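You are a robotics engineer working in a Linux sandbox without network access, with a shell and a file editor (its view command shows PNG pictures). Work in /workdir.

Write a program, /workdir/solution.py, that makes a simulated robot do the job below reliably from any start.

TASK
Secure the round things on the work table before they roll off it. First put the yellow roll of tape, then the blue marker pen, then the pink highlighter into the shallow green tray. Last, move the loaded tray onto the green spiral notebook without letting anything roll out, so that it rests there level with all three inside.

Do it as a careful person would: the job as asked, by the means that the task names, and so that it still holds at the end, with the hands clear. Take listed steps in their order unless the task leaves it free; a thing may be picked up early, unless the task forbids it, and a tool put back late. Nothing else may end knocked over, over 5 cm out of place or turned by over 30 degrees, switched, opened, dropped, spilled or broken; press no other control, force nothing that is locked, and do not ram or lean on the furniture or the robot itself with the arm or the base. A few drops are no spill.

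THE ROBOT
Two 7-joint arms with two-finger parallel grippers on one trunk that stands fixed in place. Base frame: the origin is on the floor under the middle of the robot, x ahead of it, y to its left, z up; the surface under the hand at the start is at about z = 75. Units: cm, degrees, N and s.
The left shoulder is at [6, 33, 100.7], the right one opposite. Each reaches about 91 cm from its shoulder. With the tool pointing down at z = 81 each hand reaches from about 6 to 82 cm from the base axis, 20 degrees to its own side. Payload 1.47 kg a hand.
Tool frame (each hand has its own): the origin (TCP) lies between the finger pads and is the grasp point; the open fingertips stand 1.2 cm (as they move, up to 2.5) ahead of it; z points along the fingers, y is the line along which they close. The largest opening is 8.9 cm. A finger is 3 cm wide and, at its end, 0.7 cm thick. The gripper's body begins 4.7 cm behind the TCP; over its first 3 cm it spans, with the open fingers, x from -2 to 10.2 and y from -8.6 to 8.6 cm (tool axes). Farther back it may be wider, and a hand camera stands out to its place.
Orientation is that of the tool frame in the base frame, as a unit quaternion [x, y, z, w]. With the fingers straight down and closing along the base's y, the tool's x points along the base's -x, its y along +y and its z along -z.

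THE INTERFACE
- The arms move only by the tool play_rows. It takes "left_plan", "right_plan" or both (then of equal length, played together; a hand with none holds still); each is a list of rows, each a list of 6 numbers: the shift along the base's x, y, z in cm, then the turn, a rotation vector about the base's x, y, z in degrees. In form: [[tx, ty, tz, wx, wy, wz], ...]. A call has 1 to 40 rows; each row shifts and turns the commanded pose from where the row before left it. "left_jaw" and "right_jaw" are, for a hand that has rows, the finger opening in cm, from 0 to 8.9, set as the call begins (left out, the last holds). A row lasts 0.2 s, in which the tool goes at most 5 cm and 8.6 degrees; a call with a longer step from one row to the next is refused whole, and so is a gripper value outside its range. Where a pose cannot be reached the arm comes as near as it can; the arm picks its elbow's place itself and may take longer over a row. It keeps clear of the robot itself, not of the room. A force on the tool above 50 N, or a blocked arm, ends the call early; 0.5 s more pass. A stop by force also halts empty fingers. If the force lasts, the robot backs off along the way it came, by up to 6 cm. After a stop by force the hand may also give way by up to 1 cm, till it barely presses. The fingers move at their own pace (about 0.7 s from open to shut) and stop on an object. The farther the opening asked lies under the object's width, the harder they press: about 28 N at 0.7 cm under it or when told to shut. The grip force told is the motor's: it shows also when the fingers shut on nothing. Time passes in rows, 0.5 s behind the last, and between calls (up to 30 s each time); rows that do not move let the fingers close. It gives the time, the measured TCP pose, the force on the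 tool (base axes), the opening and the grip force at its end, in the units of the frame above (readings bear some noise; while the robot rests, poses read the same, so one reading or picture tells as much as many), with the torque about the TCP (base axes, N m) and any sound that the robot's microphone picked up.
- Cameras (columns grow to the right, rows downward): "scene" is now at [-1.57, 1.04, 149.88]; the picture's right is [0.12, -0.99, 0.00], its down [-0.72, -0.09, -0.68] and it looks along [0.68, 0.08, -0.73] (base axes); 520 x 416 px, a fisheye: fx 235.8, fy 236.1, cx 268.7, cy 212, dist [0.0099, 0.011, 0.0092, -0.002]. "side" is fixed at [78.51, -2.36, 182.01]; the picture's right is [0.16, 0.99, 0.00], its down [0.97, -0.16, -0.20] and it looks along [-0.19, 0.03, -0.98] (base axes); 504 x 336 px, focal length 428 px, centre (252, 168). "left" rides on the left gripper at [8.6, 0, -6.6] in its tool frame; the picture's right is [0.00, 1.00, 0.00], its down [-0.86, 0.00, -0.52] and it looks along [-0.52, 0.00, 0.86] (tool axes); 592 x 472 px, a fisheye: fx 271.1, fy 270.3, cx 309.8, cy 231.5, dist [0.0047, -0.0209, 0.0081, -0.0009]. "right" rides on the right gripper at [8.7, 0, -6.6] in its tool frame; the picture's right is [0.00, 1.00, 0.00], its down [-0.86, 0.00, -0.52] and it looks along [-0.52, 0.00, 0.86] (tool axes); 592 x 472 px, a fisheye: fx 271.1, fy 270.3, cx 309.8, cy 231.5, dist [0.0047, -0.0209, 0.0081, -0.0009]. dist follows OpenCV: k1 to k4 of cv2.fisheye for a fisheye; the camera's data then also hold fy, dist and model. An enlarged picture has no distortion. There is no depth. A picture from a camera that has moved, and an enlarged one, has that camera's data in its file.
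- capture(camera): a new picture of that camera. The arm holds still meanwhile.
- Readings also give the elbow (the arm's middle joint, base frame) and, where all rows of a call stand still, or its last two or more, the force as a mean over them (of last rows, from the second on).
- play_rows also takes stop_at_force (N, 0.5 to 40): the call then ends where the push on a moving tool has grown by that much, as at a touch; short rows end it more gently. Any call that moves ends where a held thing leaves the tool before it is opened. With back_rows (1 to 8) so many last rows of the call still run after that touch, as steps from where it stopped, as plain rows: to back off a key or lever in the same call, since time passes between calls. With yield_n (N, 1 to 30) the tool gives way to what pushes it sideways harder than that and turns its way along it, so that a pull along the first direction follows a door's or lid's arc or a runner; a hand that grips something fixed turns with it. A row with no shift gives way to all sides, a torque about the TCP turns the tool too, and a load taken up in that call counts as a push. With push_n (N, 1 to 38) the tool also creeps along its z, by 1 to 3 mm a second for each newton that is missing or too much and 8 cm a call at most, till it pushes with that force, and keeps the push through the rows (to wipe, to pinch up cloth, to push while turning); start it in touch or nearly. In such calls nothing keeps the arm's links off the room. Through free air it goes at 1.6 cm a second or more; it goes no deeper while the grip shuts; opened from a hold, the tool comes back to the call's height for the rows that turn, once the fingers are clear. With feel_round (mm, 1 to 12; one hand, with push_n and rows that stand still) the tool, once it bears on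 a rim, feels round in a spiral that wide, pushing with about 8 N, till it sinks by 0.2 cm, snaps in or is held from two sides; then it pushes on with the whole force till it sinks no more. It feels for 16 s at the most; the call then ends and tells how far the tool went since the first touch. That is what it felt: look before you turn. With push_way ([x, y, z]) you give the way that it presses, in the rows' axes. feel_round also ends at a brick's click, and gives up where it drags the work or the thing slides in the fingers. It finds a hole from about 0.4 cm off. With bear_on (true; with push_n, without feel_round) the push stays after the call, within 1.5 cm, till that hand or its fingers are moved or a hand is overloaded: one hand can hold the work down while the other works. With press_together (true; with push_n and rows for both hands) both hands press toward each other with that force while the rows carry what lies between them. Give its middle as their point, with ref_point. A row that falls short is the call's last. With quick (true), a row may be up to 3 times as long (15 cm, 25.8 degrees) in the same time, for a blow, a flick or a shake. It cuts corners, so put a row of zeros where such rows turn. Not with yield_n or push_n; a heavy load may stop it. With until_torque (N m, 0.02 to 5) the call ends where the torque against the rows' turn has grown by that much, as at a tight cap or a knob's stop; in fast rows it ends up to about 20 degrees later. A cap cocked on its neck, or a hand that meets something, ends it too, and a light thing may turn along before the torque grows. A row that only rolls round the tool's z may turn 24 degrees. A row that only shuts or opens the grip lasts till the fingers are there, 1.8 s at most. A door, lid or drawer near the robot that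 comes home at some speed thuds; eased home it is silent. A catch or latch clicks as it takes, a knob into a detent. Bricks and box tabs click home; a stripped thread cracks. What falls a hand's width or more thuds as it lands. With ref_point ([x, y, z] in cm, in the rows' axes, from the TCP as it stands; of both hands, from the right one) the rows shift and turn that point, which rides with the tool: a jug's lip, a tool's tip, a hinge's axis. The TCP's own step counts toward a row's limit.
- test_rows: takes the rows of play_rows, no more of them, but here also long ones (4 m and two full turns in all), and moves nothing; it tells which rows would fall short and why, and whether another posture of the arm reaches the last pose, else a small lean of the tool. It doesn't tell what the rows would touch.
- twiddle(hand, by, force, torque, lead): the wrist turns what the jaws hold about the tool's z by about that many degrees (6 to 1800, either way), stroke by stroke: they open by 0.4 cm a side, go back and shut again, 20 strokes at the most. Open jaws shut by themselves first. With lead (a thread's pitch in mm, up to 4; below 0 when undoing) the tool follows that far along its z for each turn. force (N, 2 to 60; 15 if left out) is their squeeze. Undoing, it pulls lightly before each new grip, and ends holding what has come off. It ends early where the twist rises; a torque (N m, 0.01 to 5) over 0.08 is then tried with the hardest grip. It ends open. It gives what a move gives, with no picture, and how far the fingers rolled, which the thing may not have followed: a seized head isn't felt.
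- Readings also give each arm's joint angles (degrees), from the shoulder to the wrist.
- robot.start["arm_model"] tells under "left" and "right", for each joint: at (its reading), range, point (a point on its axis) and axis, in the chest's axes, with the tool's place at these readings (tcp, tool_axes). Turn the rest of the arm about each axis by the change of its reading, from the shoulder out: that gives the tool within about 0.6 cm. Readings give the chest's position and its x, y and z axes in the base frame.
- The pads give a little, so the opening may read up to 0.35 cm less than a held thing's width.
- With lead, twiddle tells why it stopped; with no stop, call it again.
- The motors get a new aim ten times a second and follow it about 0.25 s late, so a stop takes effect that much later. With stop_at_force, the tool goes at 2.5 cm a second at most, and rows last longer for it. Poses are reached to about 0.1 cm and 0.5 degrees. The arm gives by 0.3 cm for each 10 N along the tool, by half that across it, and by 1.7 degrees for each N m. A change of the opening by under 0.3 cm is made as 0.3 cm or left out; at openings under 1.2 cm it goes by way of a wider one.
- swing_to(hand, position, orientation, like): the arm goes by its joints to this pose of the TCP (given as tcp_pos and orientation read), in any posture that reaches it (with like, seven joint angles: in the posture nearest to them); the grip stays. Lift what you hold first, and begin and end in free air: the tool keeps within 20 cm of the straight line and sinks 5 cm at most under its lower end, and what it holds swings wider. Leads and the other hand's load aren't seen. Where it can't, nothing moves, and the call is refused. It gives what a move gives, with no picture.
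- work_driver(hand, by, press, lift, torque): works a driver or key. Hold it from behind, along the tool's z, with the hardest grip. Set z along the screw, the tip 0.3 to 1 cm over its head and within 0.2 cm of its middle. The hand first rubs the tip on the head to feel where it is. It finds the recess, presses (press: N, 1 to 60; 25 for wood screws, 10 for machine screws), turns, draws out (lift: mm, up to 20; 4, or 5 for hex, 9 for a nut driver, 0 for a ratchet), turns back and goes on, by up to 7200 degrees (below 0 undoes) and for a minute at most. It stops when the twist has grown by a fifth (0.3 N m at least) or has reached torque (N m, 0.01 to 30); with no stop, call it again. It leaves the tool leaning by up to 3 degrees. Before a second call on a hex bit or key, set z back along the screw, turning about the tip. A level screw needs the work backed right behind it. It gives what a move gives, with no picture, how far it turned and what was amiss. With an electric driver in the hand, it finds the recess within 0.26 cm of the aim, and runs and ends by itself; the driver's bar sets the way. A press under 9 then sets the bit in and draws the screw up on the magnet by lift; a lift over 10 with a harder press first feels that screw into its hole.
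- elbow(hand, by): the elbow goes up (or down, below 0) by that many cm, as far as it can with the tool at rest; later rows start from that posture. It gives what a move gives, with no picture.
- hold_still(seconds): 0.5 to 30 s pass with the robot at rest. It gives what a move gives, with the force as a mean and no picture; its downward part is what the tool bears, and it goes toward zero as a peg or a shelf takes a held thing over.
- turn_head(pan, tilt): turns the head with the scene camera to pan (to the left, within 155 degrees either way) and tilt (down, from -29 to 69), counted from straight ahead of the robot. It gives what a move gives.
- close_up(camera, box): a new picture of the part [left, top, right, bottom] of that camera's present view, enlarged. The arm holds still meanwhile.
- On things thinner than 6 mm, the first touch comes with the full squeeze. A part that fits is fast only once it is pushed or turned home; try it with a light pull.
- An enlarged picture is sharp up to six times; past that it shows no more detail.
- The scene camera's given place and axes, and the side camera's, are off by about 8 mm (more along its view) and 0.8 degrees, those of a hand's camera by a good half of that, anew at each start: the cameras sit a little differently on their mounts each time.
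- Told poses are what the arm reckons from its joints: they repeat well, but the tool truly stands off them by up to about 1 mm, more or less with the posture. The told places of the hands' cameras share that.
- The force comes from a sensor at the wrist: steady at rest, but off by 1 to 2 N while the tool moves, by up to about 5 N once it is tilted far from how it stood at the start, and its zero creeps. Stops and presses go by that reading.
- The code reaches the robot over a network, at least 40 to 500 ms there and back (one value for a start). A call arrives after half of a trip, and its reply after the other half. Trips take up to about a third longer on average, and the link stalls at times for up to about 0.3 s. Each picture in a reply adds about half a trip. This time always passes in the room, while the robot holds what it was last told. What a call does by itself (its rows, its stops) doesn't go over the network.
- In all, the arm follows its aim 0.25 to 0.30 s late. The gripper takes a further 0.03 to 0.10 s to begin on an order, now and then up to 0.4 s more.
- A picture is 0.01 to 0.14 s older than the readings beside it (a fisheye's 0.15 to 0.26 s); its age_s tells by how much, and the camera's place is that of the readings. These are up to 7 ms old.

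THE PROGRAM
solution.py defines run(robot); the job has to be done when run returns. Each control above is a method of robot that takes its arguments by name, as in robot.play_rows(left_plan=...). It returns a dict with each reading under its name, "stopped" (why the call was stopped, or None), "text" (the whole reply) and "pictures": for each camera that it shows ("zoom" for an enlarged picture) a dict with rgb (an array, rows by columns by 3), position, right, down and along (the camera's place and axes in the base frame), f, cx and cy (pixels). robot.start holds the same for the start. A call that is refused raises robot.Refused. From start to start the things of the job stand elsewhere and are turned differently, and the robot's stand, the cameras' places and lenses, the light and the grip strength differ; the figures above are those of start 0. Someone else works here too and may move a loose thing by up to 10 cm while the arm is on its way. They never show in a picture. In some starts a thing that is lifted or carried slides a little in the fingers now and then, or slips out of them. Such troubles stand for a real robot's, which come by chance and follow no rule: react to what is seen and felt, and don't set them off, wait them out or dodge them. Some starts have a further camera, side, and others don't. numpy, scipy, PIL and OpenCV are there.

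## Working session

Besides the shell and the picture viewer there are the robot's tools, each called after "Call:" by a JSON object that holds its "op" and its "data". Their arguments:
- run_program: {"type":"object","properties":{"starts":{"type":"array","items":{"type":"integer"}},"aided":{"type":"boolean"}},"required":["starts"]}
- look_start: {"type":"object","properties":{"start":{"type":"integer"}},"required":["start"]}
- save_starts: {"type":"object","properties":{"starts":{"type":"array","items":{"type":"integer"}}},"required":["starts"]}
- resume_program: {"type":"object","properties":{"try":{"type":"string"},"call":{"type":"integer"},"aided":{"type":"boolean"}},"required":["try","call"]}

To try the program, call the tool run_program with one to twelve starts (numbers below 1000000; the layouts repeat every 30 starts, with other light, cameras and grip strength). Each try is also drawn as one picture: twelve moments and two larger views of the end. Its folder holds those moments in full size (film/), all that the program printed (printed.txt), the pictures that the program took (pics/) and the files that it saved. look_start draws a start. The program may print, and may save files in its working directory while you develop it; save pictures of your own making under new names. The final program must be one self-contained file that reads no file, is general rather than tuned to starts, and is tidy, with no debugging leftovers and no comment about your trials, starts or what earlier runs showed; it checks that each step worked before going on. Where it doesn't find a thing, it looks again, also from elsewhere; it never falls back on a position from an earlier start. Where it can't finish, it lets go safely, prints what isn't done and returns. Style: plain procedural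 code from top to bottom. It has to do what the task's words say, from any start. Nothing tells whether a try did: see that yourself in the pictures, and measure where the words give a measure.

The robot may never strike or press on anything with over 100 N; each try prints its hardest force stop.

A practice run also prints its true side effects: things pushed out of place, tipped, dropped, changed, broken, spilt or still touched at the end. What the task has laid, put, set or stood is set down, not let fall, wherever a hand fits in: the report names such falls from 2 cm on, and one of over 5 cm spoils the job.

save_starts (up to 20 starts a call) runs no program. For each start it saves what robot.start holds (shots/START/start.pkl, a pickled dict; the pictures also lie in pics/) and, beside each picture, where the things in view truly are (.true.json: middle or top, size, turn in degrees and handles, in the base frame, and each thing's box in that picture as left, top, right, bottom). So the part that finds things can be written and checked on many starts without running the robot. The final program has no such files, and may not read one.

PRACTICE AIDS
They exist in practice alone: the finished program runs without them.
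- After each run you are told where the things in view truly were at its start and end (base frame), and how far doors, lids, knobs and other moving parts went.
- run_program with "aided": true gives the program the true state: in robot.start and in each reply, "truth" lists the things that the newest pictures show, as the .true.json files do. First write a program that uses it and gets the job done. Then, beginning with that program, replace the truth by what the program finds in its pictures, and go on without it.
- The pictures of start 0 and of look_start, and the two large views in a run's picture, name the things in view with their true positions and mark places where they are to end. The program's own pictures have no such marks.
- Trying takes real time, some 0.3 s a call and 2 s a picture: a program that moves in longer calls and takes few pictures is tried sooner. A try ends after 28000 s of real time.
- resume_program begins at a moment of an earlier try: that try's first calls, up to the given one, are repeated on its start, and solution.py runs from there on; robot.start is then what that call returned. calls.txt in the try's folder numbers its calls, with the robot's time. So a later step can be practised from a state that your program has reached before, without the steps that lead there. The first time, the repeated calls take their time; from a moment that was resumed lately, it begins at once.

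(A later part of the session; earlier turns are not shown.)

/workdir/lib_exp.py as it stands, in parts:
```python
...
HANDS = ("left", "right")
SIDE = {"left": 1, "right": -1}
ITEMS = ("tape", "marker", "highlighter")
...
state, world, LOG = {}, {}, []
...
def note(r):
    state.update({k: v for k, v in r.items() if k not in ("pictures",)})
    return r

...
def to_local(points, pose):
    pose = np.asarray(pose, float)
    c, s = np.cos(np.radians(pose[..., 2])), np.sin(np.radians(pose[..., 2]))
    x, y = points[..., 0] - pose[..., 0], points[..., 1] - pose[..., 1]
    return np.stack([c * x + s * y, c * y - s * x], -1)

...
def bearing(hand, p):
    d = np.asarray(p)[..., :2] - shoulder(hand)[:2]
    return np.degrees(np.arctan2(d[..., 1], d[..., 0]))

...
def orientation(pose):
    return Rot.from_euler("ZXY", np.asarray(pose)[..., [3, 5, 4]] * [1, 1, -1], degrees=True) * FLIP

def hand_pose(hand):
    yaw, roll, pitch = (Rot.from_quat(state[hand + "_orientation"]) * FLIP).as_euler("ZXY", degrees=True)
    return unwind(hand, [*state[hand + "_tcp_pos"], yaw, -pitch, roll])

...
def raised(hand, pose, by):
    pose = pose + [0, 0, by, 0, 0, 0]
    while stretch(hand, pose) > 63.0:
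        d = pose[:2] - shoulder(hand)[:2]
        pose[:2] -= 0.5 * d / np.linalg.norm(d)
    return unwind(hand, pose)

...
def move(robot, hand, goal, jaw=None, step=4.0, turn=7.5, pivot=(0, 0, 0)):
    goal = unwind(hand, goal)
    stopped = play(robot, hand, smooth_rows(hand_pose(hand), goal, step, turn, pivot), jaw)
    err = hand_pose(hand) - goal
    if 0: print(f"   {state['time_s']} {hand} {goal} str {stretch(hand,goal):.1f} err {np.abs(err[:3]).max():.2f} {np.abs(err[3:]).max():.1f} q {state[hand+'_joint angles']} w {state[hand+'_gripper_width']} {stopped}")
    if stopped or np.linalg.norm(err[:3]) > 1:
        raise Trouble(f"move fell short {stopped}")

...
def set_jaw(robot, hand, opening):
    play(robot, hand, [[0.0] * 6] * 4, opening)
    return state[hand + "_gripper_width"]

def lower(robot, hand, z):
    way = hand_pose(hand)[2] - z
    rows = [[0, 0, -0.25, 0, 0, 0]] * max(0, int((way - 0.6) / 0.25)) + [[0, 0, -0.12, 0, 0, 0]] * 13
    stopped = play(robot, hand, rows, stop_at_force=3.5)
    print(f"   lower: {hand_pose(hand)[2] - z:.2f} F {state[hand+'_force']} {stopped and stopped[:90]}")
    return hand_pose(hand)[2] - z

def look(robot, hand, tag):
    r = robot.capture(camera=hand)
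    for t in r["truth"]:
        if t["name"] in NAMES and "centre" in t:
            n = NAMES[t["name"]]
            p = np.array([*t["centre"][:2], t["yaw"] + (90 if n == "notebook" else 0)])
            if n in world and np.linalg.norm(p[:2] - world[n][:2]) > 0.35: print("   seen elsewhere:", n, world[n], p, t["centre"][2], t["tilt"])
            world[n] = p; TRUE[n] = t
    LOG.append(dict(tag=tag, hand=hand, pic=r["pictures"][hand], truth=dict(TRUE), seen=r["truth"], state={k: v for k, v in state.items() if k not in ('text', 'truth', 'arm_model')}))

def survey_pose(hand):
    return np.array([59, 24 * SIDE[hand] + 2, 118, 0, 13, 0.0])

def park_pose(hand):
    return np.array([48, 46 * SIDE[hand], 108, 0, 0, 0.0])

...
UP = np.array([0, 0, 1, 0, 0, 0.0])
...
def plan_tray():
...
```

Call:
{"op": "run_program", "data": {"starts": [0,5,8,9,19,24], "aided": true}}

```text
start 0: the program crashed; ended at 18 s after 10 calls; force stops 0; side effects: none; picture: runs/005_start0/film.png
truly, at the start (base frame, cm): insulating tape middle [58.9, 20.7, 75.9], turned -136.0 degrees; small tray top [66.0, -8.2, 75.5], turned -155.0 degrees; marker pen middle [64.7, 36.1, 75.9], turned -4.0 degrees; highlighter middle [58.9, -28.0, 75.8], turned 27.0 degrees; small tray middle [66.0, -8.2, 76.3], turned -155.0 degrees; notebook middle [76.3, -36.3, 75.6], turned 15.0 degrees; blue phone middle [75.0, 15.0, 75.4], turned 4.0 degrees
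truly, at the end (base frame, cm): insulating tape middle [58.9, 20.7, 75.9], turned -136.0 degrees; small tray top [65.9, -8.2, 75.5], turned -155.0 degrees; marker pen middle [64.7, 36.1, 75.9], turned -4.0 degrees; highlighter middle [58.9, -28.0, 75.8], turned 27.0 degrees; small tray middle [65.9, -8.2, 76.3], turned -155.0 degrees; notebook middle [76.3, -36.3, 75.6], turned 15.0 degrees; screen cloth middle [76.7, -8.8, 75.1], its own corners [[82.2, 0.7, 75.1], [68.5, -3.2, 75.0], [71.4, -17.4, 75.1], [85.3, -13.5, 75.1]], 100% lying open; gadget drawer middle [58.7, -10.5, 62.3], slid to 0.0 (shut 0.0, open 32.8); empty cable box middle [87.8, 4.8, 76.3], turned -176.0 degrees; lamp button middle [97.1, -4.0, 77.3], slid to -0.0 (shut 0.0, open 0.2); blue phone middle [75.0, 15.0, 75.4], turned 4.0 degrees; cordless reading lamp middle [100.0, -7.0, 87.5], turned -95.0 degrees; lamp head middle [95.5, -6.6, 100.7], turned to -0.4 degrees (shut -20.0, open 50.0); power bank middle [76.8, 50.3, 76.5], turned -100.0 degrees; table phone plug middle [77.5, 28.5, 75.3], turned -87.0 degrees; white charger middle [78.0, 37.8, 76.3], turned -95.0 degrees
truly, parts that move: lamp head turns from -20 (shut) to 50 (open) degrees: -0.4 at the start, -0.4 to -0.4 on the way, -0.4 at the end; gadget drawer slides from 0 (shut) to 328 (open) mm: 0 at the start, 0 to 0 on the way, 0 at the end; lamp button slides from 0 (shut) to 2 (open) mm: -0 at the start, -0 to -0 on the way, -0 at the end
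   seen elsewhere: tape [0. 0. 0.] [  58.9   20.7 -136. ] 75.9 0
   seen elsewhere: marker [0. 0. 0.] [64.7 36.1 -4. ] 75.9 0
   seen elsewhere: highlighter [0. 0. 0.] [ 58.9 -28.   27. ] 75.8 0
   seen elsewhere: notebook [ 60. -30.   0.] [ 76.3 -36.3 105. ] 75.6 0
start tray [66.0, -8.2, 76.3] 0 cloth [76.7, -8.8, 75.1] [75.1, 75.0, 75.1, 75.1] 1.75
Traceback (most recent call last):
  File "solution.py", line 338, in run
    move(robot, hand, pick + 3.6 * UP, step=0.8); cloth(robot, f'press {press} up 3.5')
    ~~~~^^^^^^^^^^^^^^^^^^^^^^^^^^^^^^^^^^^^^^^^
  File "solution.py", line 144, in move
    raise Trouble(f"move fell short {stopped}")
<run_path>.Trouble: move fell short stopped in row 6 (right hand): the held thing left the tool; the commanded pose is now the measured one

start 5: the program crashed; ended at 21 s after 10 calls; force stops 0; side effects: none; picture: runs/005_start5/film.png
truly, at the start (base frame, cm): insulating tape middle [71.1, 21.1, 75.9], turned 77.0 degrees; small tray top [70.7, -11.5, 75.5], turned 162.0 degrees; marker pen middle [52.3, 5.3, 75.9], turned 146.0 degrees; highlighter middle [55.3, -30.7, 75.8], turned 9.0 degrees; small tray middle [70.7, -11.5, 76.3], turned 162.0 degrees; notebook middle [88.4, -37.5, 75.6], turned -151.0 degrees; sponge middle [79.0, 71.0, 76.6]; stationery drawer middle [63.8, 60.4, 62.3], slid to 0.0 (shut 0.0, open 32.8); power bank middle [81.8, 50.3, 76.5], turned -100.0 degrees
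truly, at the end (base frame, cm): insulating tape middle [71.1, 21.1, 75.9], turned 77.0 degrees; small tray top [70.7, -11.4, 75.5], turned 162.0 degrees; marker pen middle [52.3, 5.3, 75.9], turned 146.0 degrees; highlighter middle [55.3, -30.7, 75.8], turned 9.0 degrees; small tray middle [70.7, -11.4, 76.3], turned 162.0 degrees; notebook middle [88.4, -37.5, 75.6], turned -151.0 degrees; screen cloth middle [81.8, -8.7, 75.1], its own corners [[87.3, 0.7, 75.1], [73.3, -3.1, 75.1], [76.4, -17.2, 75.0], [90.4, -13.5, 75.1]], 100% lying open; gadget drawer middle [63.7, -10.5, 62.3], slid to 0.0 (shut 0.0, open 32.8); empty cable box middle [92.8, 4.8, 76.3], turned -176.0 degrees; blue phone middle [80.0, 15.0, 75.4], turned 4.0 degrees; lamp head middle [100.5, -6.6, 100.7], turned to -0.4 degrees (shut -20.0, open 50.0); cordless reading lamp middle [105.0, -7.0, 87.5], turned -95.0 degrees; wooden phone stand middle [107.5, -23.1, 80.9], turned -100.0 degrees
truly, parts that move: stationery drawer slides from 0 (shut) to 328 (open) mm: 0 at the start, 0 to 0 on the way, 0 at the end; gadget drawer slides from 0 (shut) to 328 (open) mm: 0 at the start, 0 to 0 on the way, 0 at the end; lamp head turns from -20 (shut) to 50 (open) degrees: -0.4 at the start, -0.4 to -0.4 on the way, -0.4 at the end; lamp button slides from 0 (shut) to 2 (open) mm: -0 at the start, -0 to -0 on the way, -0 at the end
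   seen elsewhere: tape [0. 0. 0.] [71.1 21.1 77. ] 75.9 0
   seen elsewhere: marker [0. 0. 0.] [ 52.3   5.3 146. ] 75.9 0
   seen elsewhere: highlighter [0. 0. 0.] [ 55.3 -30.7   9. ] 75.8 0
   seen elsewhere: notebook [ 60. -30.   0.] [ 88.4 -37.5 -61. ] 75.6 0
start tray [70.7, -11.5, 76.3] 0 cloth [81.7, -8.8, 75.1] [75.1, 75.2, 75.0, 75.1] 1.76
Traceback (most recent call last):
  File "solution.py", line 338, in run
    move(robot, hand, pick + 3.6 * UP, step=0.8); cloth(robot, f'press {press} up 3.5')
    ~~~~^^^^^^^^^^^^^^^^^^^^^^^^^^^^^^^^^^^^^^^^
  File "solution.py", line 144, in move
    raise Trouble(f"move fell short {stopped}")
<run_path>.Trouble: move fell short stopped in row 7 (right hand): the held thing left the tool; the commanded pose is now the measured one

start 8: the program ran to its end; ended at 52 s after 28 calls; force stops 0; side effects: none; picture: runs/005_start8/film.png
truly, at the start (base frame, cm): insulating tape middle [67.0, 19.6, 75.9], turned -85.0 degrees; small tray top [66.9, -2.3, 75.5], turned 16.0 degrees; marker pen middle [68.5, 32.2, 75.9], turned 1.0 degrees; highlighter middle [43.8, -15.0, 75.8], turned 45.0 degrees; small tray middle [66.9, -2.3, 76.3], turned 16.0 degrees; notebook middle [56.8, -34.8, 75.6], turned 15.0 degrees; blue phone middle [75.0, 20.0, 75.4], turned 4.0 degrees; table phone plug middle [77.5, 33.5, 75.3], turned -87.0 degrees; screen cloth middle [76.7, -3.8, 75.1], its own corners [[82.2, 5.7, 75.1], [68.6, 1.7, 75.0], [71.5, -12.4, 75.1], [85.4, -8.5, 75.1]], 100% lying open; white charger middle [78.0, 42.8, 76.3], turned -95.0 degrees; empty cable box middle [87.8, 9.8, 76.3], turned -176.0 degrees; gadget drawer middle [58.7, -5.5, 62.3], slid to 0.0 (shut 0.0, open 32.8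); table wide usb plug middle [82.5, 42.4, 76.4], turned -95.0 degrees; lamp head middle [95.5, -1.6, 100.7], turned to -0.4 degrees (shut -20.0, open 50.0)
truly, at the end (base frame, cm): insulating tape middle [67.0, 19.6, 75.9], turned -85.0 degrees; small tray top [67.0, -2.2, 75.6], turned 16.0 degrees; marker pen middle [68.5, 32.2, 75.9], turned 1.0 degrees; highlighter middle [43.8, -15.0, 75.8], turned 45.0 degrees; small tray middle [67.0, -2.2, 76.4], turned 16.0 degrees; notebook middle [56.8, -34.8, 75.6], turned 15.0 degrees; screen cloth middle [75.6, -2.8, 75.1], its own corners [[81.1, 6.6, 75.1], [69.6, 1.4, 75.1], [70.0, -11.2, 75.1], [84.0, -7.6, 75.1]], 100% lying open; lamp head middle [95.5, -1.6, 100.7], turned to -0.4 degrees (shut -20.0, open 50.0); empty cable box middle [87.8, 9.8, 76.3], turned -176.0 degrees; gadget drawer middle [58.7, -5.5, 62.3], slid to 0.0 (shut 0.0, open 32.8); blue phone middle [75.0, 20.0, 75.4], turned 4.0 degrees; cordless reading lamp middle [100.0, -2.0, 87.5], turned -95.0 degrees; wooden phone stand middle [102.5, -18.1, 80.9], turned -100.0 degrees; power bank middle [76.8, 55.3, 76.5], turned -100.0 degrees; white charger middle [78.0, 42.8, 76.3], turned -95.0 degrees
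truly, parts that move: gadget drawer slides from 0 (shut) to 328 (open) mm: 0 at the start, 0 to 0 on the way, 0 at the end; lamp head turns from -20 (shut) to 50 (open) degrees: -0.4 at the start, -0.4 to -0.4 on the way, -0.4 at the end; lamp button slides from 0 (shut) to 2 (open) mm: -0 at the start, -0 to -0 on the way, -0 at the end
   seen elsewhere: tape [0. 0. 0.] [ 67.   19.6 -85. ] 75.9 0
   seen elsewhere: marker [0. 0. 0.] [68.5 32.2  1. ] 75.9 0
   seen elsewhere: highlighter [0. 0. 0.] [ 43.8 -15.   45. ] 75.8 0
   seen elsewhere: notebook [ 60. -30.   0.] [ 56.8 -34.8 105. ] 75.6 0
start tray [66.9, -2.3, 76.3] 0 cloth [76.7, -3.8, 75.1] [75.1, 75.0, 75.1, 75.1] 1.81
press 0 up 3.5 tray [66.9, -2.2, 79.7] 1 cloth [76.8, -3.8, 75.4] [75.1, 78.5, 75.1, 75.1] 0.41
press 0 up 8 tray [66.9, -2.2, 84.2] 1 cloth [76.3, -3.4, 76.7] [75.1, 82.9, 75.3, 75.1] 0.41
down tray [66.9, -2.2, 76.4] 1 cloth [75.9, -3.1, 75.1] [75.1, 75.1, 75.1, 75.1] 1.81
   lower: -0.03 F [0.4, -0.1, 0.8] stopped in row 20 (right hand): the force on the tool changed by as much as was asked; the
press 1 up 3.5 tray [67.0, -2.2, 79.9] 1 cloth [75.9, -3.1, 75.4] [75.1, 78.6, 75.1, 75.1] 0.41
press 1 up 8 tray [67.0, -2.2, 84.3] 1 cloth [76.0, -3.2, 76.7] [75.1, 83.0, 75.2, 75.1] 0.41
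down tray [67.0, -2.2, 76.4] 1 cloth [75.6, -2.8, 75.1] [75.1, 75.1, 75.1, 75.1] 1.81

start 9: the program ran to its end; ended at 51 s after 28 calls; force stops 0; side effects: none; picture: runs/005_start9/film.png
truly, at the start (base frame, cm): insulating tape middle [67.2, 22.5, 75.9], turned -41.0 degrees; small tray top [70.2, -7.4, 75.5], turned 167.0 degrees; marker pen middle [68.4, 38.2, 75.9], turned -97.0 degrees; highlighter middle [50.9, 8.0, 75.8], turned -84.0 degrees; small tray middle [70.2, -7.4, 76.3], turned 167.0 degrees; notebook middle [64.2, -36.9, 75.6], turned -85.0 degrees; blue phone middle [80.0, 20.0, 75.4], turned 4.0 degrees; gadget drawer middle [63.7, -5.5, 62.3], slid to 0.0 (shut 0.0, open 32.8); table phone plug middle [82.5, 33.5, 75.3], turned -87.0 degrees; screen cloth middle [81.7, -3.8, 75.1], its own corners [[87.1, 5.7, 75.1], [73.2, 1.7, 75.2], [76.5, -12.4, 75.0], [90.4, -8.4, 75.1]], 100% lying open; white charger middle [83.0, 42.8, 76.3], turned -95.0 degrees
truly, at the end (base frame, cm): insulating tape middle [67.2, 22.5, 75.9], turned -41.0 degrees; small tray top [70.3, -7.5, 75.5], turned 167.0 degrees; marker pen middle [68.4, 38.2, 75.9], turned -97.0 degrees; highlighter middle [50.9, 8.0, 75.8], turned -84.0 degrees; small tray middle [70.3, -7.5, 76.3], turned 167.0 degrees; notebook middle [64.2, -36.9, 75.6], turned -85.0 degrees; screen cloth middle [81.7, -3.8, 75.1], its own corners [[87.1, 5.7, 75.1], [73.2, 1.7, 75.1], [76.6, -12.4, 75.0], [90.4, -8.4, 75.1]], 100% lying open; gadget drawer middle [63.7, -5.5, 62.3], slid to 0.0 (shut 0.0, open 32.8); lamp head middle [100.5, -1.6, 100.7], turned to -0.4 degrees (shut -20.0, open 50.0); empty cable box middle [92.8, 9.8, 76.3], turned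 -176.0 degrees; blue phone middle [80.0, 20.0, 75.4], turned 4.0 degrees; cordless reading lamp middle [105.0, -2.0, 87.5], turned -95.0 degrees; wooden phone stand middle [107.5, -18.1, 80.9], turned -100.0 degrees
truly, parts that move: gadget drawer slides from 0 (shut) to 328 (open) mm: 0 at the start, 0 to 0 on the way, 0 at the end; power bank button slides from 0 (shut) to 1 (open) mm: -0 at the start, -0 to -0 on the way, -0 at the end; lamp head turns from -20 (shut) to 50 (open) degrees: -0.4 at the start, -0.4 to -0.4 on the way, -0.4 at the end; lamp button slides from 0 (shut) to 2 (open) mm: -0 at the start, -0 to -0 on the way, -0 at the end
   seen elsewhere: tape [0. 0. 0.] [ 67.2  22.5 -41. ] 75.9 0
   seen elsewhere: marker [0. 0. 0.] [ 68.4  38.2 -97. ] 75.9 0
   seen elsewhere: highlighter [0. 0. 0.] [ 50.9   8.  -84. ] 75.8 0
   seen elsewhere: notebook [ 60. -30.   0.] [ 64.2 -36.9   5. ] 75.6 0
start tray [70.2, -7.4, 76.3] 0 cloth [81.7, -3.8, 75.1] [75.1, 75.2, 75.0, 75.1] 1.76
press 0 up 3.5 tray [70.2, -7.5, 79.8] 0 cloth [81.7, -3.8, 75.1] [75.1, 75.1, 75.1, 75.1] 0.41
press 0 up 8 tray [70.3, -7.5, 84.2] 0 cloth [81.7, -3.8, 75.1] [75.1, 75.1, 75.1, 75.1] 0.41
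down tray [70.2, -7.5, 76.3] 0 cloth [81.7, -3.8, 75.1] [75.1, 75.2, 75.0, 75.1] 1.81
   lower: 0.07 F [-0.2, 0.0, 1.1] stopped in row 20 (right hand): the force on the tool changed by as much as was asked; the
press 1 up 3.5 tray [70.4, -7.5, 79.9] 0 cloth [81.7, -3.8, 75.1] [75.1, 75.1, 75.1, 75.1] 0.41
press 1 up 8 tray [70.3, -7.4, 84.2] 1 cloth [81.7, -3.8, 75.1] [75.1, 75.1, 75.1, 75.1] 0.41
down tray [70.3, -7.5, 76.3] 0 cloth [81.7, -3.8, 75.1] [75.1, 75.1, 75.0, 75.1] 1.81

start 19: the program ran to its end; ended at 51 s after 28 calls; force stops 0; side effects: none; picture: runs/005_start19/film.png
truly, at the start (base frame, cm): insulating tape middle [58.8, 16.0, 75.9], turned -48.0 degrees; small tray top [64.6, -7.5, 75.5], turned 0.0 degrees; marker pen middle [62.3, 46.3, 75.9], turned 139.0 degrees; highlighter middle [47.5, 9.0, 75.8], turned -36.0 degrees; small tray middle [64.6, -7.5, 76.3], turned 0.0 degrees; notebook middle [52.9, -33.2, 75.6], turned -47.0 degrees; gadget drawer middle [58.7, -5.5, 62.3], slid to 0.0 (shut 0.0, open 32.8); screen cloth middle [76.7, -3.8, 75.1], its own corners [[82.2, 5.7, 75.1], [68.2, 1.7, 75.2], [71.5, -12.4, 75.0], [85.4, -8.5, 75.1]], 100% lying open; blue phone middle [75.0, 20.0, 75.4], turned 4.0 degrees; table phone plug middle [77.5, 33.5, 75.3], turned -87.0 degrees
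truly, at the end (base frame, cm): insulating tape middle [58.8, 16.0, 75.9], turned -48.0 degrees; small tray top [64.6, -7.5, 75.5], turned 0.0 degrees; marker pen middle [62.3, 46.3, 75.9], turned 139.0 degrees; highlighter middle [47.5, 9.0, 75.8], turned -36.0 degrees; small tray middle [64.6, -7.5, 76.3], turned 0.0 degrees; notebook middle [52.9, -33.2, 75.6], turned -47.0 degrees; screen cloth middle [76.7, -3.8, 75.1], its own corners [[82.2, 5.7, 75.1], [68.2, 1.7, 75.2], [71.5, -12.4, 75.0], [85.4, -8.5, 75.1]], 100% lying open; gadget drawer middle [58.7, -5.5, 62.3], slid to 0.0 (shut 0.0, open 32.8); lamp head middle [95.5, -1.6, 100.7], turned to -0.4 degrees (shut -20.0, open 50.0); empty cable box middle [87.8, 9.8, 76.3], turned -176.0 degrees; blue phone middle [75.0, 20.0, 75.4], turned 4.0 degrees; cordless reading lamp middle [100.0, -2.0, 87.5], turned -95.0 degrees; wooden phone stand middle [102.5, -18.1, 80.9], turned -100.0 degrees; power bank middle [76.8, 55.3, 76.5], turned -100.0 degrees; white charger middle [78.0, 42.8, 76.3], turned -95.0 degrees
truly, parts that move: gadget drawer slides from 0 (shut) to 328 (open) mm: 0 at the start, 0 to 0 on the way, 0 at the end; lamp head turns from -20 (shut) to 50 (open) degrees: -0.4 at the start, -0.4 to -0.4 on the way, -0.4 at the end; lamp button slides from 0 (shut) to 2 (open) mm: -0 at the start, -0 to -0 on the way, -0 at the end
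   seen elsewhere: tape [0. 0. 0.] [ 58.8  16.  -48. ] 75.9 0
   seen elsewhere: marker [0. 0. 0.] [ 62.3  46.3 139. ] 75.9 0
   seen elsewhere: highlighter [0. 0. 0.] [ 47.5   9.  -36. ] 75.8 0
   seen elsewhere: notebook [ 60. -30.   0.] [ 52.9 -33.2  43. ] 75.6 0
start tray [64.6, -7.5, 76.3] 0 cloth [76.7, -3.8, 75.1] [75.1, 75.2, 75.0, 75.1] 1.75
press 0 up 3.5 tray [64.6, -7.5, 79.8] 1 cloth [76.7, -3.8, 75.1] [75.1, 75.1, 75.1, 75.1] 0.4
press 0 up 8 tray [64.5, -7.5, 84.2] 1 cloth [76.7, -3.8, 75.1] [75.1, 75.1, 75.1, 75.1] 0.4
down tray [64.6, -7.5, 76.3] 0 cloth [76.7, -3.8, 75.1] [75.1, 75.1, 75.0, 75.1] 1.82
   lower: 0.09 F [0.0, 0.0, 0.7] stopped in row 18 (right hand): the force on the tool changed by as much as was asked; the
press 1 up 3.5 tray [64.6, -7.5, 79.8] 1 cloth [76.7, -3.8, 75.1] [75.1, 75.1, 75.1, 75.1] 0.4
press 1 up 8 tray [64.6, -7.5, 84.1] 1 cloth [76.7, -3.8, 75.1] [75.1, 75.1, 75.1, 75.1] 0.4
down tray [64.6, -7.5, 76.3] 0 cloth [76.7, -3.8, 75.1] [75.1, 75.2, 75.0, 75.1] 1.82

start 24: the program ran to its end; ended at 51 s after 28 calls; force stops 0; side effects: none; picture: runs/005_start24/film.png
truly, at the start (base frame, cm): insulating tape middle [61.3, 31.1, 75.9], turned 150.0 degrees; small tray top [66.2, -9.1, 75.5], turned -9.0 degrees; marker pen middle [43.4, 27.4, 75.9], turned 129.0 degrees; highlighter middle [45.0, 1.3, 75.8], turned -37.0 degrees; small tray middle [66.2, -9.1, 76.3], turned -9.0 degrees; notebook middle [77.1, -32.0, 75.6], turned 124.0 degrees; screen cloth middle [76.7, -8.8, 75.1], its own corners [[82.2, 0.6, 75.1], [68.5, -3.3, 75.0], [71.5, -17.4, 75.1], [85.4, -13.5, 75.1]], 100% lying open; gadget drawer middle [58.7, -10.5, 62.3], slid to 0.0 (shut 0.0, open 32.8); blue phone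 middle [75.0, 15.0, 75.4], turned 4.0 degrees; table phone plug middle [77.5, 28.5, 75.3], turned -87.0 degrees; white charger middle [78.0, 37.8, 76.3], turned -95.0 degrees; lamp head middle [95.5, -6.6, 100.7], turned to -0.4 degrees (shut -20.0, open 50.0); table wide usb plug middle [82.5, 37.4, 76.4], turned -95.0 degrees; power bank middle [76.8, 50.3, 76.5], turned -100.0 degrees
truly, at the end (base frame, cm): insulating tape middle [61.3, 31.1, 75.9], turned 150.0 degrees; small tray top [66.3, -9.2, 75.5], turned -9.0 degrees; marker pen middle [43.4, 27.4, 75.9], turned 129.0 degrees; highlighter middle [45.0, 1.3, 75.8], turned -37.0 degrees; small tray middle [66.3, -9.2, 76.4], turned -9.0 degrees; notebook middle [83.3, -38.9, 75.6], turned 125.0 degrees; screen cloth middle [75.8, -8.1, 75.1], its own corners [[81.3, 1.4, 75.1], [70.8, -4.8, 75.1], [70.2, -16.4, 75.0], [84.2, -12.8, 75.1]], 99% lying open; gadget drawer middle [58.7, -10.5, 62.3], slid to 0.0 (shut 0.0, open 32.8); lamp head middle [95.5, -6.6, 100.7], turned to -0.4 degrees (shut -20.0, open 50.0); empty cable box middle [87.8, 4.8, 76.3], turned -176.0 degrees; blue phone middle [75.0, 15.0, 75.4], turned 4.0 degrees; cordless reading lamp middle [100.0, -7.0, 87.5], turned -95.0 degrees; wooden phone stand middle [102.5, -23.1, 80.9], turned -100.0 degrees; power bank middle [76.8, 50.3, 76.5], turned -100.0 degrees; white charger middle [78.0, 37.8, 76.3], turned -95.0 degrees
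truly, parts that move: gadget drawer slides from 0 (shut) to 328 (open) mm: 0 at the start, 0 to 0 on the way, 0 at the end; lamp head turns from -20 (shut) to 50 (open) degrees: -0.4 at the start, -0.4 to -0.4 on the way, -0.4 at the end; lamp button slides from 0 (shut) to 2 (open) mm: -0 at the start, -0 to -0 on the way, -0 at the end
   seen elsewhere: tape [0. 0. 0.] [ 61.3  31.1 150. ] 75.9 0
   seen elsewhere: marker [0. 0. 0.] [ 43.4  27.4 129. ] 75.9 0
   seen elsewhere: highlighter [0. 0. 0.] [ 45.    1.3 -37. ] 75.8 0
   seen elsewhere: notebook [ 60. -30.   0.] [ 77.1 -32.  214. ] 75.6 0
start tray [66.2, -9.1, 76.3] 0 cloth [76.7, -8.8, 75.1] [75.1, 75.0, 75.1, 75.1] 1.77
press 0 up 3.5 tray [66.3, -9.1, 79.8] 0 cloth [76.8, -8.9, 75.4] [75.1, 78.5, 75.1, 75.1] 0.41
press 0 up 8 tray [66.2, -9.1, 84.2] 1 cloth [76.3, -8.6, 76.6] [75.1, 82.9, 75.2, 75.1] 0.41
down tray [66.3, -9.1, 76.4] 1 cloth [76.0, -8.2, 75.1] [75.1, 75.1, 75.0, 75.1] 1.8
   lower: 0.10 F [-0.4, 0.0, 0.0] stopped in row 18 (right hand): the force on the tool changed by as much as was asked; the
press 1 up 3.5 tray [66.3, -9.2, 79.8] 0 cloth [76.0, -8.2, 75.4] [75.1, 78.5, 75.1, 75.1] 0.41
press 1 up 8 tray [66.4, -9.2, 84.3] 1 cloth [76.2, -8.4, 76.6] [75.1, 82.9, 75.1, 75.1] 0.41
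down tray [66.3, -9.2, 76.4] 1 cloth [75.8, -8.1, 75.1] [75.1, 75.1, 75.0, 75.1] 1.8
```

```bash
cd /workdir; sed -i 's/if n in world and np.linalg.norm/if 0 and np.linalg.norm/; s/^    print(f"   lower/    if 0: print(f"   lower/' lib_exp.py; cat > exp_tail.py <<'E'
def cloth(robot, tag):
    r = note(robot.hold_still(seconds=0.5))
    T = {t['name']: t for t in r['truth'] if 'centre' in t}
    c = T.get('screen cloth'); t = T['small tray']
    k = np.array([v for k, v in c.items() if 'corner' in k][-1])
    print(tag, 'tray', t['centre'], t['tilt'], 'cloth', c['centre'], 'z', k[:, 2], 'local', to_local(k[1], [*t['centre'][:2], t['yaw']]), state['right_gripper_width'])
    return np.array(c['centre'][:2])

def start(robot):
    note(robot.start)
    for hand in HANDS:
        p = survey_pose(hand) if hand == 'right' else park_pose(hand)
        b = float(bearing(hand, p))
        note(robot.swing_to(hand=hand, position=p[:3].tolist(), orientation=orientation(p).as_quat().tolist(), like=[-b * SIDE[hand], 20, 0, 110, 0, 100, -b * SIDE[hand]]))
    look(robot, hand, 'survey')

def grab(robot, lift):
    hand = 'right'
    for k in range(4):
        for n in ITEMS: world[n] = np.zeros(3)
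        world['notebook'] = np.array([60, -30, 0.])
        pick = plan_tray()[0][2]
        move(robot, hand, pick + 3 * UP, jaw=1.8)
        move(robot, hand, pick, step=1)
        set_jaw(robot, hand, 0)
        try:
            move(robot, hand, pick + lift * UP, step=0.8)
            return pick
        except Trouble as e:
            print('slip', state['time_s'], hand_pose(hand)[2] - pick[2], e)
            move(robot, hand, pick + 10 * UP, jaw=1.8); look(robot, hand, 'again')
E
cat lib_exp.py exp_tail.py > solution.py; cat >> solution.py <<'E'
def run(robot):
    start(robot); hand = 'right'
    c = cloth(robot, 'start')
    pick = grab(robot, 0.3)
    d = world['tray'][:2] - c; d /= np.linalg.norm(d)
    try:
        for k in range(1, 5):
            p = pick + np.r_[d * 3 * k, 0.3, 0, 0, 0]
            move(robot, hand, p, step=1); cloth(robot, f'slid {3*k}')
        move(robot, hand, p + 3.2 * UP, step=0.8); cloth(robot, 'up')
        move(robot, hand, p - 0.3 * UP, step=0.8)
    except Trouble as e:
        print('slip', state['time_s'], hand_pose(hand)[2] - pick[2], e)
    set_jaw(robot, hand, 1.8); move(robot, hand, hand_pose(hand) + 10 * UP); look(robot, hand, 'again')
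    for k in range(2):
        pick = grab(robot, 3.5); cloth(robot, 'up again')
        move(robot, hand, pick, step=0.8); set_jaw(robot, hand, 1.8); move(robot, hand, hand_pose(hand) + 10 * UP); look(robot, hand, 'again')
E
```

```text
(no output)
```

Call:
{"op": "run_program", "data": {"starts": [0,5,8,24], "aided": true}}

```text
start 0: the program crashed; ended at 8 s after 4 calls; force stops 0; side effects: none; picture: runs/006_start0/film.png
truly, at the start (base frame, cm): insulating tape middle [58.9, 20.7, 75.9], turned -136.0 degrees; small tray top [66.0, -8.2, 75.5], turned -155.0 degrees; marker pen middle [64.7, 36.1, 75.9], turned -4.0 degrees; highlighter middle [58.9, -28.0, 75.8], turned 27.0 degrees; small tray middle [66.0, -8.2, 76.3], turned -155.0 degrees; notebook middle [76.3, -36.3, 75.6], turned 15.0 degrees; blue phone middle [75.0, 15.0, 75.4], turned 4.0 degrees
truly, at the end (base frame, cm): insulating tape middle [58.9, 20.7, 75.9], turned -136.0 degrees; small tray top [66.0, -8.2, 75.5], turned -155.0 degrees; marker pen middle [64.7, 36.1, 75.9], turned -4.0 degrees; highlighter middle [58.9, -28.0, 75.8], turned 27.0 degrees; small tray middle [66.0, -8.2, 76.3], turned -155.0 degrees; notebook middle [76.3, -36.3, 75.6], turned 15.0 degrees; lamp head middle [95.5, -6.6, 100.7], turned to -0.4 degrees (shut -20.0, open 50.0); power bank middle [76.8, 50.3, 76.5], turned -100.0 degrees; white charger middle [78.0, 37.8, 76.3], turned -95.0 degrees
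truly, parts that move: lamp head turns from -20 (shut) to 50 (open) degrees: -0.4 at the start, -0.4 to -0.4 on the way, -0.4 at the end
Traceback (most recent call last):
  File "solution.py", line 348, in run
    c = cloth(robot, 'start')
  File "solution.py", line 319, in cloth
    k = np.array([v for k, v in c.items() if 'corner' in k][-1])
                                ^^^^^^^
AttributeError: 'NoneType' object has no attribute 'items'

start 5: the program crashed; ended at 10 s after 4 calls; force stops 0; side effects: none; picture: runs/006_start5/film.png
truly, at the start (base frame, cm): insulating tape middle [71.1, 21.1, 75.9], turned 77.0 degrees; small tray top [70.7, -11.5, 75.5], turned 162.0 degrees; marker pen middle [52.3, 5.3, 75.9], turned 146.0 degrees; highlighter middle [55.3, -30.7, 75.8], turned 9.0 degrees; small tray middle [70.7, -11.5, 76.3], turned 162.0 degrees; notebook middle [88.4, -37.5, 75.6], turned -151.0 degrees; sponge middle [79.0, 71.0, 76.6]; stationery drawer middle [63.8, 60.4, 62.3], slid to 0.0 (shut 0.0, open 32.8); power bank middle [81.8, 50.3, 76.5], turned -100.0 degrees
truly, at the end (base frame, cm): insulating tape middle [71.1, 21.1, 75.9], turned 77.0 degrees; small tray top [70.7, -11.5, 75.5], turned 162.0 degrees; marker pen middle [52.3, 5.3, 75.9], turned 146.0 degrees; highlighter middle [55.3, -30.7, 75.8], turned 9.0 degrees; small tray middle [70.7, -11.5, 76.3], turned 162.0 degrees; notebook middle [88.4, -37.5, 75.6], turned -151.0 degrees
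truly, parts that move: stationery drawer slides from 0 (shut) to 328 (open) mm: 0 at the start, 0 to 0 on the way, 0 at the end
Traceback (most recent call last):
  File "solution.py", line 348, in run
    c = cloth(robot, 'start')
  File "solution.py", line 319, in cloth
    k = np.array([v for k, v in c.items() if 'corner' in k][-1])
                                ^^^^^^^
AttributeError: 'NoneType' object has no attribute 'items'

start 8: the program crashed; ended at 9 s after 4 calls; force stops 0; side effects: none; picture: runs/006_start8/film.png
truly, at the start (base frame, cm): insulating tape middle [67.0, 19.6, 75.9], turned -85.0 degrees; small tray top [66.9, -2.3, 75.5], turned 16.0 degrees; marker pen middle [68.5, 32.2, 75.9], turned 1.0 degrees; highlighter middle [43.8, -15.0, 75.8], turned 45.0 degrees; small tray middle [66.9, -2.3, 76.3], turned 16.0 degrees; notebook middle [56.8, -34.8, 75.6], turned 15.0 degrees; blue phone middle [75.0, 20.0, 75.4], turned 4.0 degrees; table phone plug middle [77.5, 33.5, 75.3], turned -87.0 degrees; screen cloth middle [76.7, -3.8, 75.1], its own corners [[82.2, 5.7, 75.1], [68.6, 1.7, 75.0], [71.5, -12.4, 75.1], [85.4, -8.5, 75.1]], 100% lying open; white charger middle [78.0, 42.8, 76.3], turned -95.0 degrees; empty cable box middle [87.8, 9.8, 76.3], turned -176.0 degrees; gadget drawer middle [58.7, -5.5, 62.3], slid to 0.0 (shut 0.0, open 32.8); table wide usb plug middle [82.5, 42.4, 76.4], turned -95.0 degrees; lamp head middle [95.5, -1.6, 100.7], turned to -0.4 degrees (shut -20.0, open 50.0)
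truly, at the end (base frame, cm): insulating tape middle [67.0, 19.6, 75.9], turned -85.0 degrees; small tray top [66.9, -2.3, 75.5], turned 16.0 degrees; marker pen middle [68.5, 32.2, 75.9], turned 1.0 degrees; highlighter middle [43.8, -15.0, 75.8], turned 45.0 degrees; small tray middle [66.9, -2.3, 76.3], turned 16.0 degrees; notebook middle [56.8, -34.8, 75.6], turned 15.0 degrees; power bank middle [76.8, 55.3, 76.5], turned -100.0 degrees; white charger middle [78.0, 42.8, 76.3], turned -95.0 degrees
truly, parts that move: gadget drawer slides from 0 (shut) to 328 (open) mm: 0 at the start, 0 to 0 on the way, 0 at the end; lamp head turns from -20 (shut) to 50 (open) degrees: -0.4 at the start, -0.4 to -0.4 on the way, -0.4 at the end
Traceback (most recent call last):
  File "solution.py", line 348, in run
    c = cloth(robot, 'start')
  File "solution.py", line 319, in cloth
    k = np.array([v for k, v in c.items() if 'corner' in k][-1])
                                ^^^^^^^
AttributeError: 'NoneType' object has no attribute 'items'

start 24: the program crashed; ended at 8 s after 4 calls; force stops 0; side effects: none; picture: runs/006_start24/film.png
truly, at the start (base frame, cm): insulating tape middle [61.3, 31.1, 75.9], turned 150.0 degrees; small tray top [66.2, -9.1, 75.5], turned -9.0 degrees; marker pen middle [43.4, 27.4, 75.9], turned 129.0 degrees; highlighter middle [45.0, 1.3, 75.8], turned -37.0 degrees; small tray middle [66.2, -9.1, 76.3], turned -9.0 degrees; notebook middle [77.1, -32.0, 75.6], turned 124.0 degrees; screen cloth middle [76.7, -8.8, 75.1], its own corners [[82.2, 0.6, 75.1], [68.5, -3.3, 75.0], [71.5, -17.4, 75.1], [85.4, -13.5, 75.1]], 100% lying open; gadget drawer middle [58.7, -10.5, 62.3], slid to 0.0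 (shut 0.0, open 32.8); blue phone middle [75.0, 15.0, 75.4], turned 4.0 degrees; table phone plug middle [77.5, 28.5, 75.3], turned -87.0 degrees; white charger middle [78.0, 37.8, 76.3], turned -95.0 degrees; lamp head middle [95.5, -6.6, 100.7], turned to -0.4 degrees (shut -20.0, open 50.0); table wide usb plug middle [82.5, 37.4, 76.4], turned -95.0 degrees; power bank middle [76.8, 50.3, 76.5], turned -100.0 degrees
truly, at the end (base frame, cm): insulating tape middle [61.3, 31.1, 75.9], turned 150.0 degrees; small tray top [66.2, -9.1, 75.5], turned -9.0 degrees; marker pen middle [43.4, 27.4, 75.9], turned 129.0 degrees; highlighter middle [45.0, 1.3, 75.8], turned -37.0 degrees; small tray middle [66.2, -9.1, 76.3], turned -9.0 degrees; notebook middle [77.1, -32.0, 75.6], turned 124.0 degrees; lamp head middle [95.5, -6.6, 100.7], turned to -0.4 degrees (shut -20.0, open 50.0); power bank middle [76.8, 50.3, 76.5], turned -100.0 degrees; white charger middle [78.0, 37.8, 76.3], turned -95.0 degrees
truly, parts that move: gadget drawer slides from 0 (shut) to 328 (open) mm: 0 at the start, 0 to 0 on the way, 0 at the end; lamp head turns from -20 (shut) to 50 (open) degrees: -0.4 at the start, -0.4 to -0.4 on the way, -0.4 at the end
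Traceback (most recent call last):
  File "solution.py", line 348, in run
    c = cloth(robot, 'start')
  File "solution.py", line 319, in cloth
    k = np.array([v for k, v in c.items() if 'corner' in k][-1])
                                ^^^^^^^
AttributeError: 'NoneType' object has no attribute 'items'
```

```bash
cd /workdir; python3 - <<'E'
s=open('exp_tail.py').read()
s=s.replace("    look(robot, hand, 'survey')\n","    look(robot, hand, 'survey')\n    p = world['tray']; move(robot, hand, raised(hand, np.array([p[0] - 2, p[1] - 5, 80, 15, 0, 0]), 13)); look(robot, hand, 'above')\n")
s=s.replace("    k = np.array([v","    if c is None: print(tag, 'no cloth'); return\n    k = np.array([v")
open('exp_tail.py','w').write(s)
r=open('solution.py').read(); r=r[r.index('def run(robot):'):]
open('solution.py','w').write(open('lib_exp.py').read()+s+r)
E
```

```text
(no output)
```

Call:
{"op": "run_program", "data": {"starts": [0,5,8], "aided": true}}

```text
start 0: the program ran to its end; ended at 63 s after 42 calls; force stops 0; side effects: none; picture: runs/007_start0/film.png
truly, at the start (base frame, cm): insulating tape middle [58.9, 20.7, 75.9], turned -136.0 degrees; small tray top [66.0, -8.2, 75.5], turned -155.0 degrees; marker pen middle [64.7, 36.1, 75.9], turned -4.0 degrees; highlighter middle [58.9, -28.0, 75.8], turned 27.0 degrees; small tray middle [66.0, -8.2, 76.3], turned -155.0 degrees; notebook middle [76.3, -36.3, 75.6], turned 15.0 degrees; blue phone middle [75.0, 15.0, 75.4], turned 4.0 degrees
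truly, at the end (base frame, cm): insulating tape middle [58.9, 20.7, 75.9], turned -136.0 degrees; small tray top [54.1, -7.3, 75.5], turned -155.0 degrees; marker pen middle [64.7, 36.1, 75.9], turned -4.0 degrees; highlighter middle [58.9, -28.0, 75.8], turned 27.0 degrees; small tray middle [54.1, -7.3, 76.3], turned -155.0 degrees; notebook middle [76.3, -36.3, 75.6], turned 15.0 degrees; screen cloth middle [70.3, -6.5, 75.1], its own corners [[72.8, 4.1, 75.1], [60.8, -3.5, 75.0], [67.7, -16.2, 75.1], [79.9, -8.5, 75.1]], 100% lying open; gadget drawer middle [58.7, -10.5, 62.3], slid to 0.0 (shut 0.0, open 32.8); blue phone middle [75.0, 15.0, 75.4], turned 4.0 degrees; empty cable box middle [87.8, 4.8, 76.3], turned -176.0 degrees; lamp head middle [95.5, -6.6, 100.7], turned to -0.4 degrees (shut -20.0, open 50.0); lamp button middle [97.1, -4.0, 77.3], slid to -0.0 (shut 0.0, open 0.2); power bank middle [76.8, 50.3, 76.5], turned -100.0 degrees; white charger middle [78.0, 37.8, 76.3], turned -95.0 degrees
truly, parts that move: lamp head turns from -20 (shut) to 50 (open) degrees: -0.4 at the start, -0.4 to -0.4 on the way, -0.4 at the end; gadget drawer slides from 0 (shut) to 328 (open) mm: 0 at the start, 0 to 0 on the way, 0 at the end; lamp button slides from 0 (shut) to 2 (open) mm: -0 at the start, -0 to -0 on the way, -0 at the end
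start tray [66.0, -8.2, 76.3] 0 cloth [76.7, -8.8, 75.1] z [75.1 75.  75.1 75.1] local [-4.43 -3.34] 8.88
slid 3 tray [62.9, -8.1, 76.7] 1 cloth [76.7, -8.8, 75.1] z [75.1 75.5 75.1 75.1] local [-7.1  -1.98] 0.4
slid 6 tray [59.9, -7.9, 76.7] 1 cloth [76.0, -8.6, 75.1] z [75.1 75.4 75.1 75.1] local [-8.71 -0.69] 0.4
slid 9 tray [57.0, -7.7, 76.6] 1 cloth [73.5, -7.6, 75.1] z [75.1 75.4 75.1 75.1] local [-8.57 -0.56] 0.4
slid 12 tray [53.9, -7.5, 76.6] 1 cloth [71.0, -6.8, 75.1] z [75.1 75.4 75.1 75.1] local [-8.68 -0.15] 0.4
up tray [54.0, -7.5, 79.8] 1 cloth [70.3, -6.6, 75.4] z [75.1 78.5 75.1 75.1] local [-8.77  0.12] 0.4
up again tray [53.9, -7.5, 79.8] 0 cloth [70.3, -6.6, 75.4] z [75.1 78.6 75.1 75.1] local [-8.86  0.16] 0.4
up again tray [53.7, -7.4, 79.1] 1 cloth [70.2, -6.5, 75.3] z [75.1 77.8 75.1 75.1] local [-8.77  0.12] 0.4

start 5: the program ran to its end; ended at 76 s after 42 calls; force stops 0; side effects: none; picture: runs/007_start5/film.png
truly, at the start (base frame, cm): insulating tape middle [71.1, 21.1, 75.9], turned 77.0 degrees; small tray top [70.7, -11.5, 75.5], turned 162.0 degrees; marker pen middle [52.3, 5.3, 75.9], turned 146.0 degrees; highlighter middle [55.3, -30.7, 75.8], turned 9.0 degrees; small tray middle [70.7, -11.5, 76.3], turned 162.0 degrees; notebook middle [88.4, -37.5, 75.6], turned -151.0 degrees; sponge middle [79.0, 71.0, 76.6]; stationery drawer middle [63.8, 60.4, 62.3], slid to 0.0 (shut 0.0, open 32.8); power bank middle [81.8, 50.3, 76.5], turned -100.0 degrees
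truly, at the end (base frame, cm): insulating tape middle [71.1, 21.1, 75.9], turned 77.0 degrees; small tray top [59.1, -14.2, 75.4], turned 162.0 degrees; marker pen middle [52.3, 5.3, 75.9], turned 146.0 degrees; highlighter middle [55.3, -30.7, 75.8], turned 9.0 degrees; small tray middle [59.1, -14.2, 76.2], turned 162.0 degrees; notebook middle [88.4, -37.5, 75.6], turned -151.0 degrees; gadget drawer middle [63.7, -10.5, 62.3], slid to 0.0 (shut 0.0, open 32.8); screen cloth middle [81.7, -8.7, 75.1], its own corners [[87.3, 0.7, 75.1], [73.3, -3.1, 75.1], [76.4, -17.3, 75.1], [90.3, -13.5, 75.1]], 100% lying open; blue phone middle [80.0, 15.0, 75.4], turned 4.0 degrees
truly, parts that move: stationery drawer slides from 0 (shut) to 328 (open) mm: 0 at the start, 0 to 0 on the way, 0 at the end; gadget drawer slides from 0 (shut) to 328 (open) mm: 0 at the start, 0 to 0 on the way, 0 at the end; lamp head turns from -20 (shut) to 50 (open) degrees: -0.4 at the start, -0.4 to -0.4 on the way, -0.4 at the end; lamp button slides from 0 (shut) to 2 (open) mm: -0 at the start, -0 to -0 on the way, -0 at the end
start tray [70.7, -11.5, 76.3] 0 cloth [81.7, -8.8, 75.1] z [75.1 75.2 75.  75.1] local [ 0.16 -8.57] 8.89
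slid 3 tray [67.8, -12.2, 76.5] 0 cloth [81.8, -8.7, 75.1] z [75.1 75.1 75.1 75.1] local [ -2.42 -10.35] 0.39
slid 6 tray [64.9, -12.9, 76.5] 0 cloth [81.7, -8.8, 75.1] z [75.1 75.1 75.1 75.1] local [ -4.96 -11.92] 0.39
slid 9 tray [61.9, -13.6, 76.6] 0 cloth [81.7, -8.7, 75.1] z [75.1 75.1 75.1 75.1] local [ -7.6  -13.51] 0.39
slid 12 tray [59.1, -14.2, 76.5] 0 cloth [81.7, -8.7, 75.1] z [75.1 75.1 75.1 75.1] local [-10.07 -14.94] 0.39
up tray [59.0, -14.2, 79.7] 0 cloth [81.7, -8.7, 75.1] z [75.1 75.1 75.1 75.1] local [-10.17 -14.98] 0.39
up again tray [59.0, -14.2, 79.8] 0 cloth [81.7, -8.7, 75.1] z [75.1 75.1 75.1 75.1] local [-10.43 -14.8 ] 0.39
up again tray [59.1, -14.1, 79.8] 0 cloth [81.7, -8.7, 75.1] z [75.1 75.1 75.1 75.1] local [-10.11 -14.85] 0.39

start 8: the program ran to its end; ended at 64 s after 42 calls; force stops 0; side effects: none; picture: runs/007_start8/film.png
truly, at the start (base frame, cm): insulating tape middle [67.0, 19.6, 75.9], turned -85.0 degrees; small tray top [66.9, -2.3, 75.5], turned 16.0 degrees; marker pen middle [68.5, 32.2, 75.9], turned 1.0 degrees; highlighter middle [43.8, -15.0, 75.8], turned 45.0 degrees; small tray middle [66.9, -2.3, 76.3], turned 16.0 degrees; notebook middle [56.8, -34.8, 75.6], turned 15.0 degrees; blue phone middle [75.0, 20.0, 75.4], turned 4.0 degrees; table phone plug middle [77.5, 33.5, 75.3], turned -87.0 degrees; screen cloth middle [76.7, -3.8, 75.1], its own corners [[82.2, 5.7, 75.1], [68.6, 1.7, 75.0], [71.5, -12.4, 75.1], [85.4, -8.5, 75.1]], 100% lying open; white charger middle [78.0, 42.8, 76.3], turned -95.0 degrees; empty cable box middle [87.8, 9.8, 76.3], turned -176.0 degrees; gadget drawer middle [58.7, -5.5, 62.3], slid to 0.0 (shut 0.0, open 32.8); table wide usb plug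 middle [82.5, 42.4, 76.4], turned -95.0 degrees; lamp head middle [95.5, -1.6, 100.7], turned to -0.4 degrees (shut -20.0, open 50.0)
truly, at the end (base frame, cm): insulating tape middle [67.0, 19.6, 75.9], turned -85.0 degrees; small tray top [55.0, -0.2, 75.5], turned 16.0 degrees; marker pen middle [68.5, 32.2, 75.9], turned 1.0 degrees; highlighter middle [43.8, -15.0, 75.8], turned 45.0 degrees; small tray middle [55.0, -0.2, 76.3], turned 16.0 degrees; notebook middle [56.8, -34.8, 75.6], turned 15.0 degrees; screen cloth middle [71.3, -1.2, 75.1], its own corners [[74.8, 9.1, 75.1], [62.2, 2.7, 75.0], [67.7, -10.6, 75.1], [80.6, -4.2, 75.1]], 100% lying open; gadget drawer middle [58.7, -5.5, 62.3], slid to 0.0 (shut 0.0, open 32.8); blue phone power key middle [71.3, 18.1, 75.4], slid to -0.0 (shut 0.0, open 0.1); blue phone middle [75.0, 20.0, 75.4], turned 4.0 degrees; empty cable box middle [87.8, 9.8, 76.3], turned -176.0 degrees; lamp head middle [95.5, -1.6, 100.7], turned to -0.4 degrees (shut -20.0, open 50.0); power bank middle [76.8, 55.3, 76.5], turned -100.0 degrees; white charger middle [78.0, 42.8, 76.3], turned -95.0 degrees
truly, parts that move: gadget drawer slides from 0 (shut) to 328 (open) mm: 0 at the start, 0 to 0 on the way, 0 at the end; lamp head turns from -20 (shut) to 50 (open) degrees: -0.4 at the start, -0.4 to -0.4 on the way, -0.4 at the end; lamp button slides from 0 (shut) to 2 (open) mm: -0 at the start, -0 to -0 on the way, -0 at the end; blue phone power key slides from 0 (shut) to 1 (open) mm: -0 at the start, -0 to -0 on the way, -0 at the end
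start tray [66.9, -2.3, 76.3] 0 cloth [76.7, -3.8, 75.1] z [75.1 75.  75.1 75.1] local [2.74 3.38] 8.88
slid 3 tray [64.1, -1.7, 76.8] 0 cloth [76.7, -3.7, 75.1] z [75.1 75.5 75.1 75.1] local [5.32 2.22] 0.41
slid 6 tray [61.0, -1.3, 76.7] 0 cloth [76.7, -3.7, 75.1] z [75.1 75.4 75.1 75.1] local [8.09 1.01] 0.41
slid 9 tray [58.1, -0.8, 76.7] 0 cloth [74.9, -2.8, 75.1] z [75.1 75.5 75.1 75.1] local [8.63 0.34] 0.41
slid 12 tray [55.1, -0.4, 76.8] 1 cloth [72.3, -1.7, 75.1] z [75.1 75.5 75.1 75.1] local [8.63 0.34] 0.41
up tray [55.0, -0.4, 79.9] 1 cloth [71.4, -1.3, 75.5] z [75.1 78.7 75.1 75.1] local [8.79 0.18] 0.41
up again tray [55.0, -0.3, 79.7] 0 cloth [71.3, -1.3, 75.4] z [75.1 78.5 75.1 75.1] local [8.76 0.09] 0.41
up again tray [54.9, -0.2, 79.8] 0 cloth [71.3, -1.3, 75.4] z [75.1 78.5 75.1 75.1] local [8.76 0.09] 0.41
```

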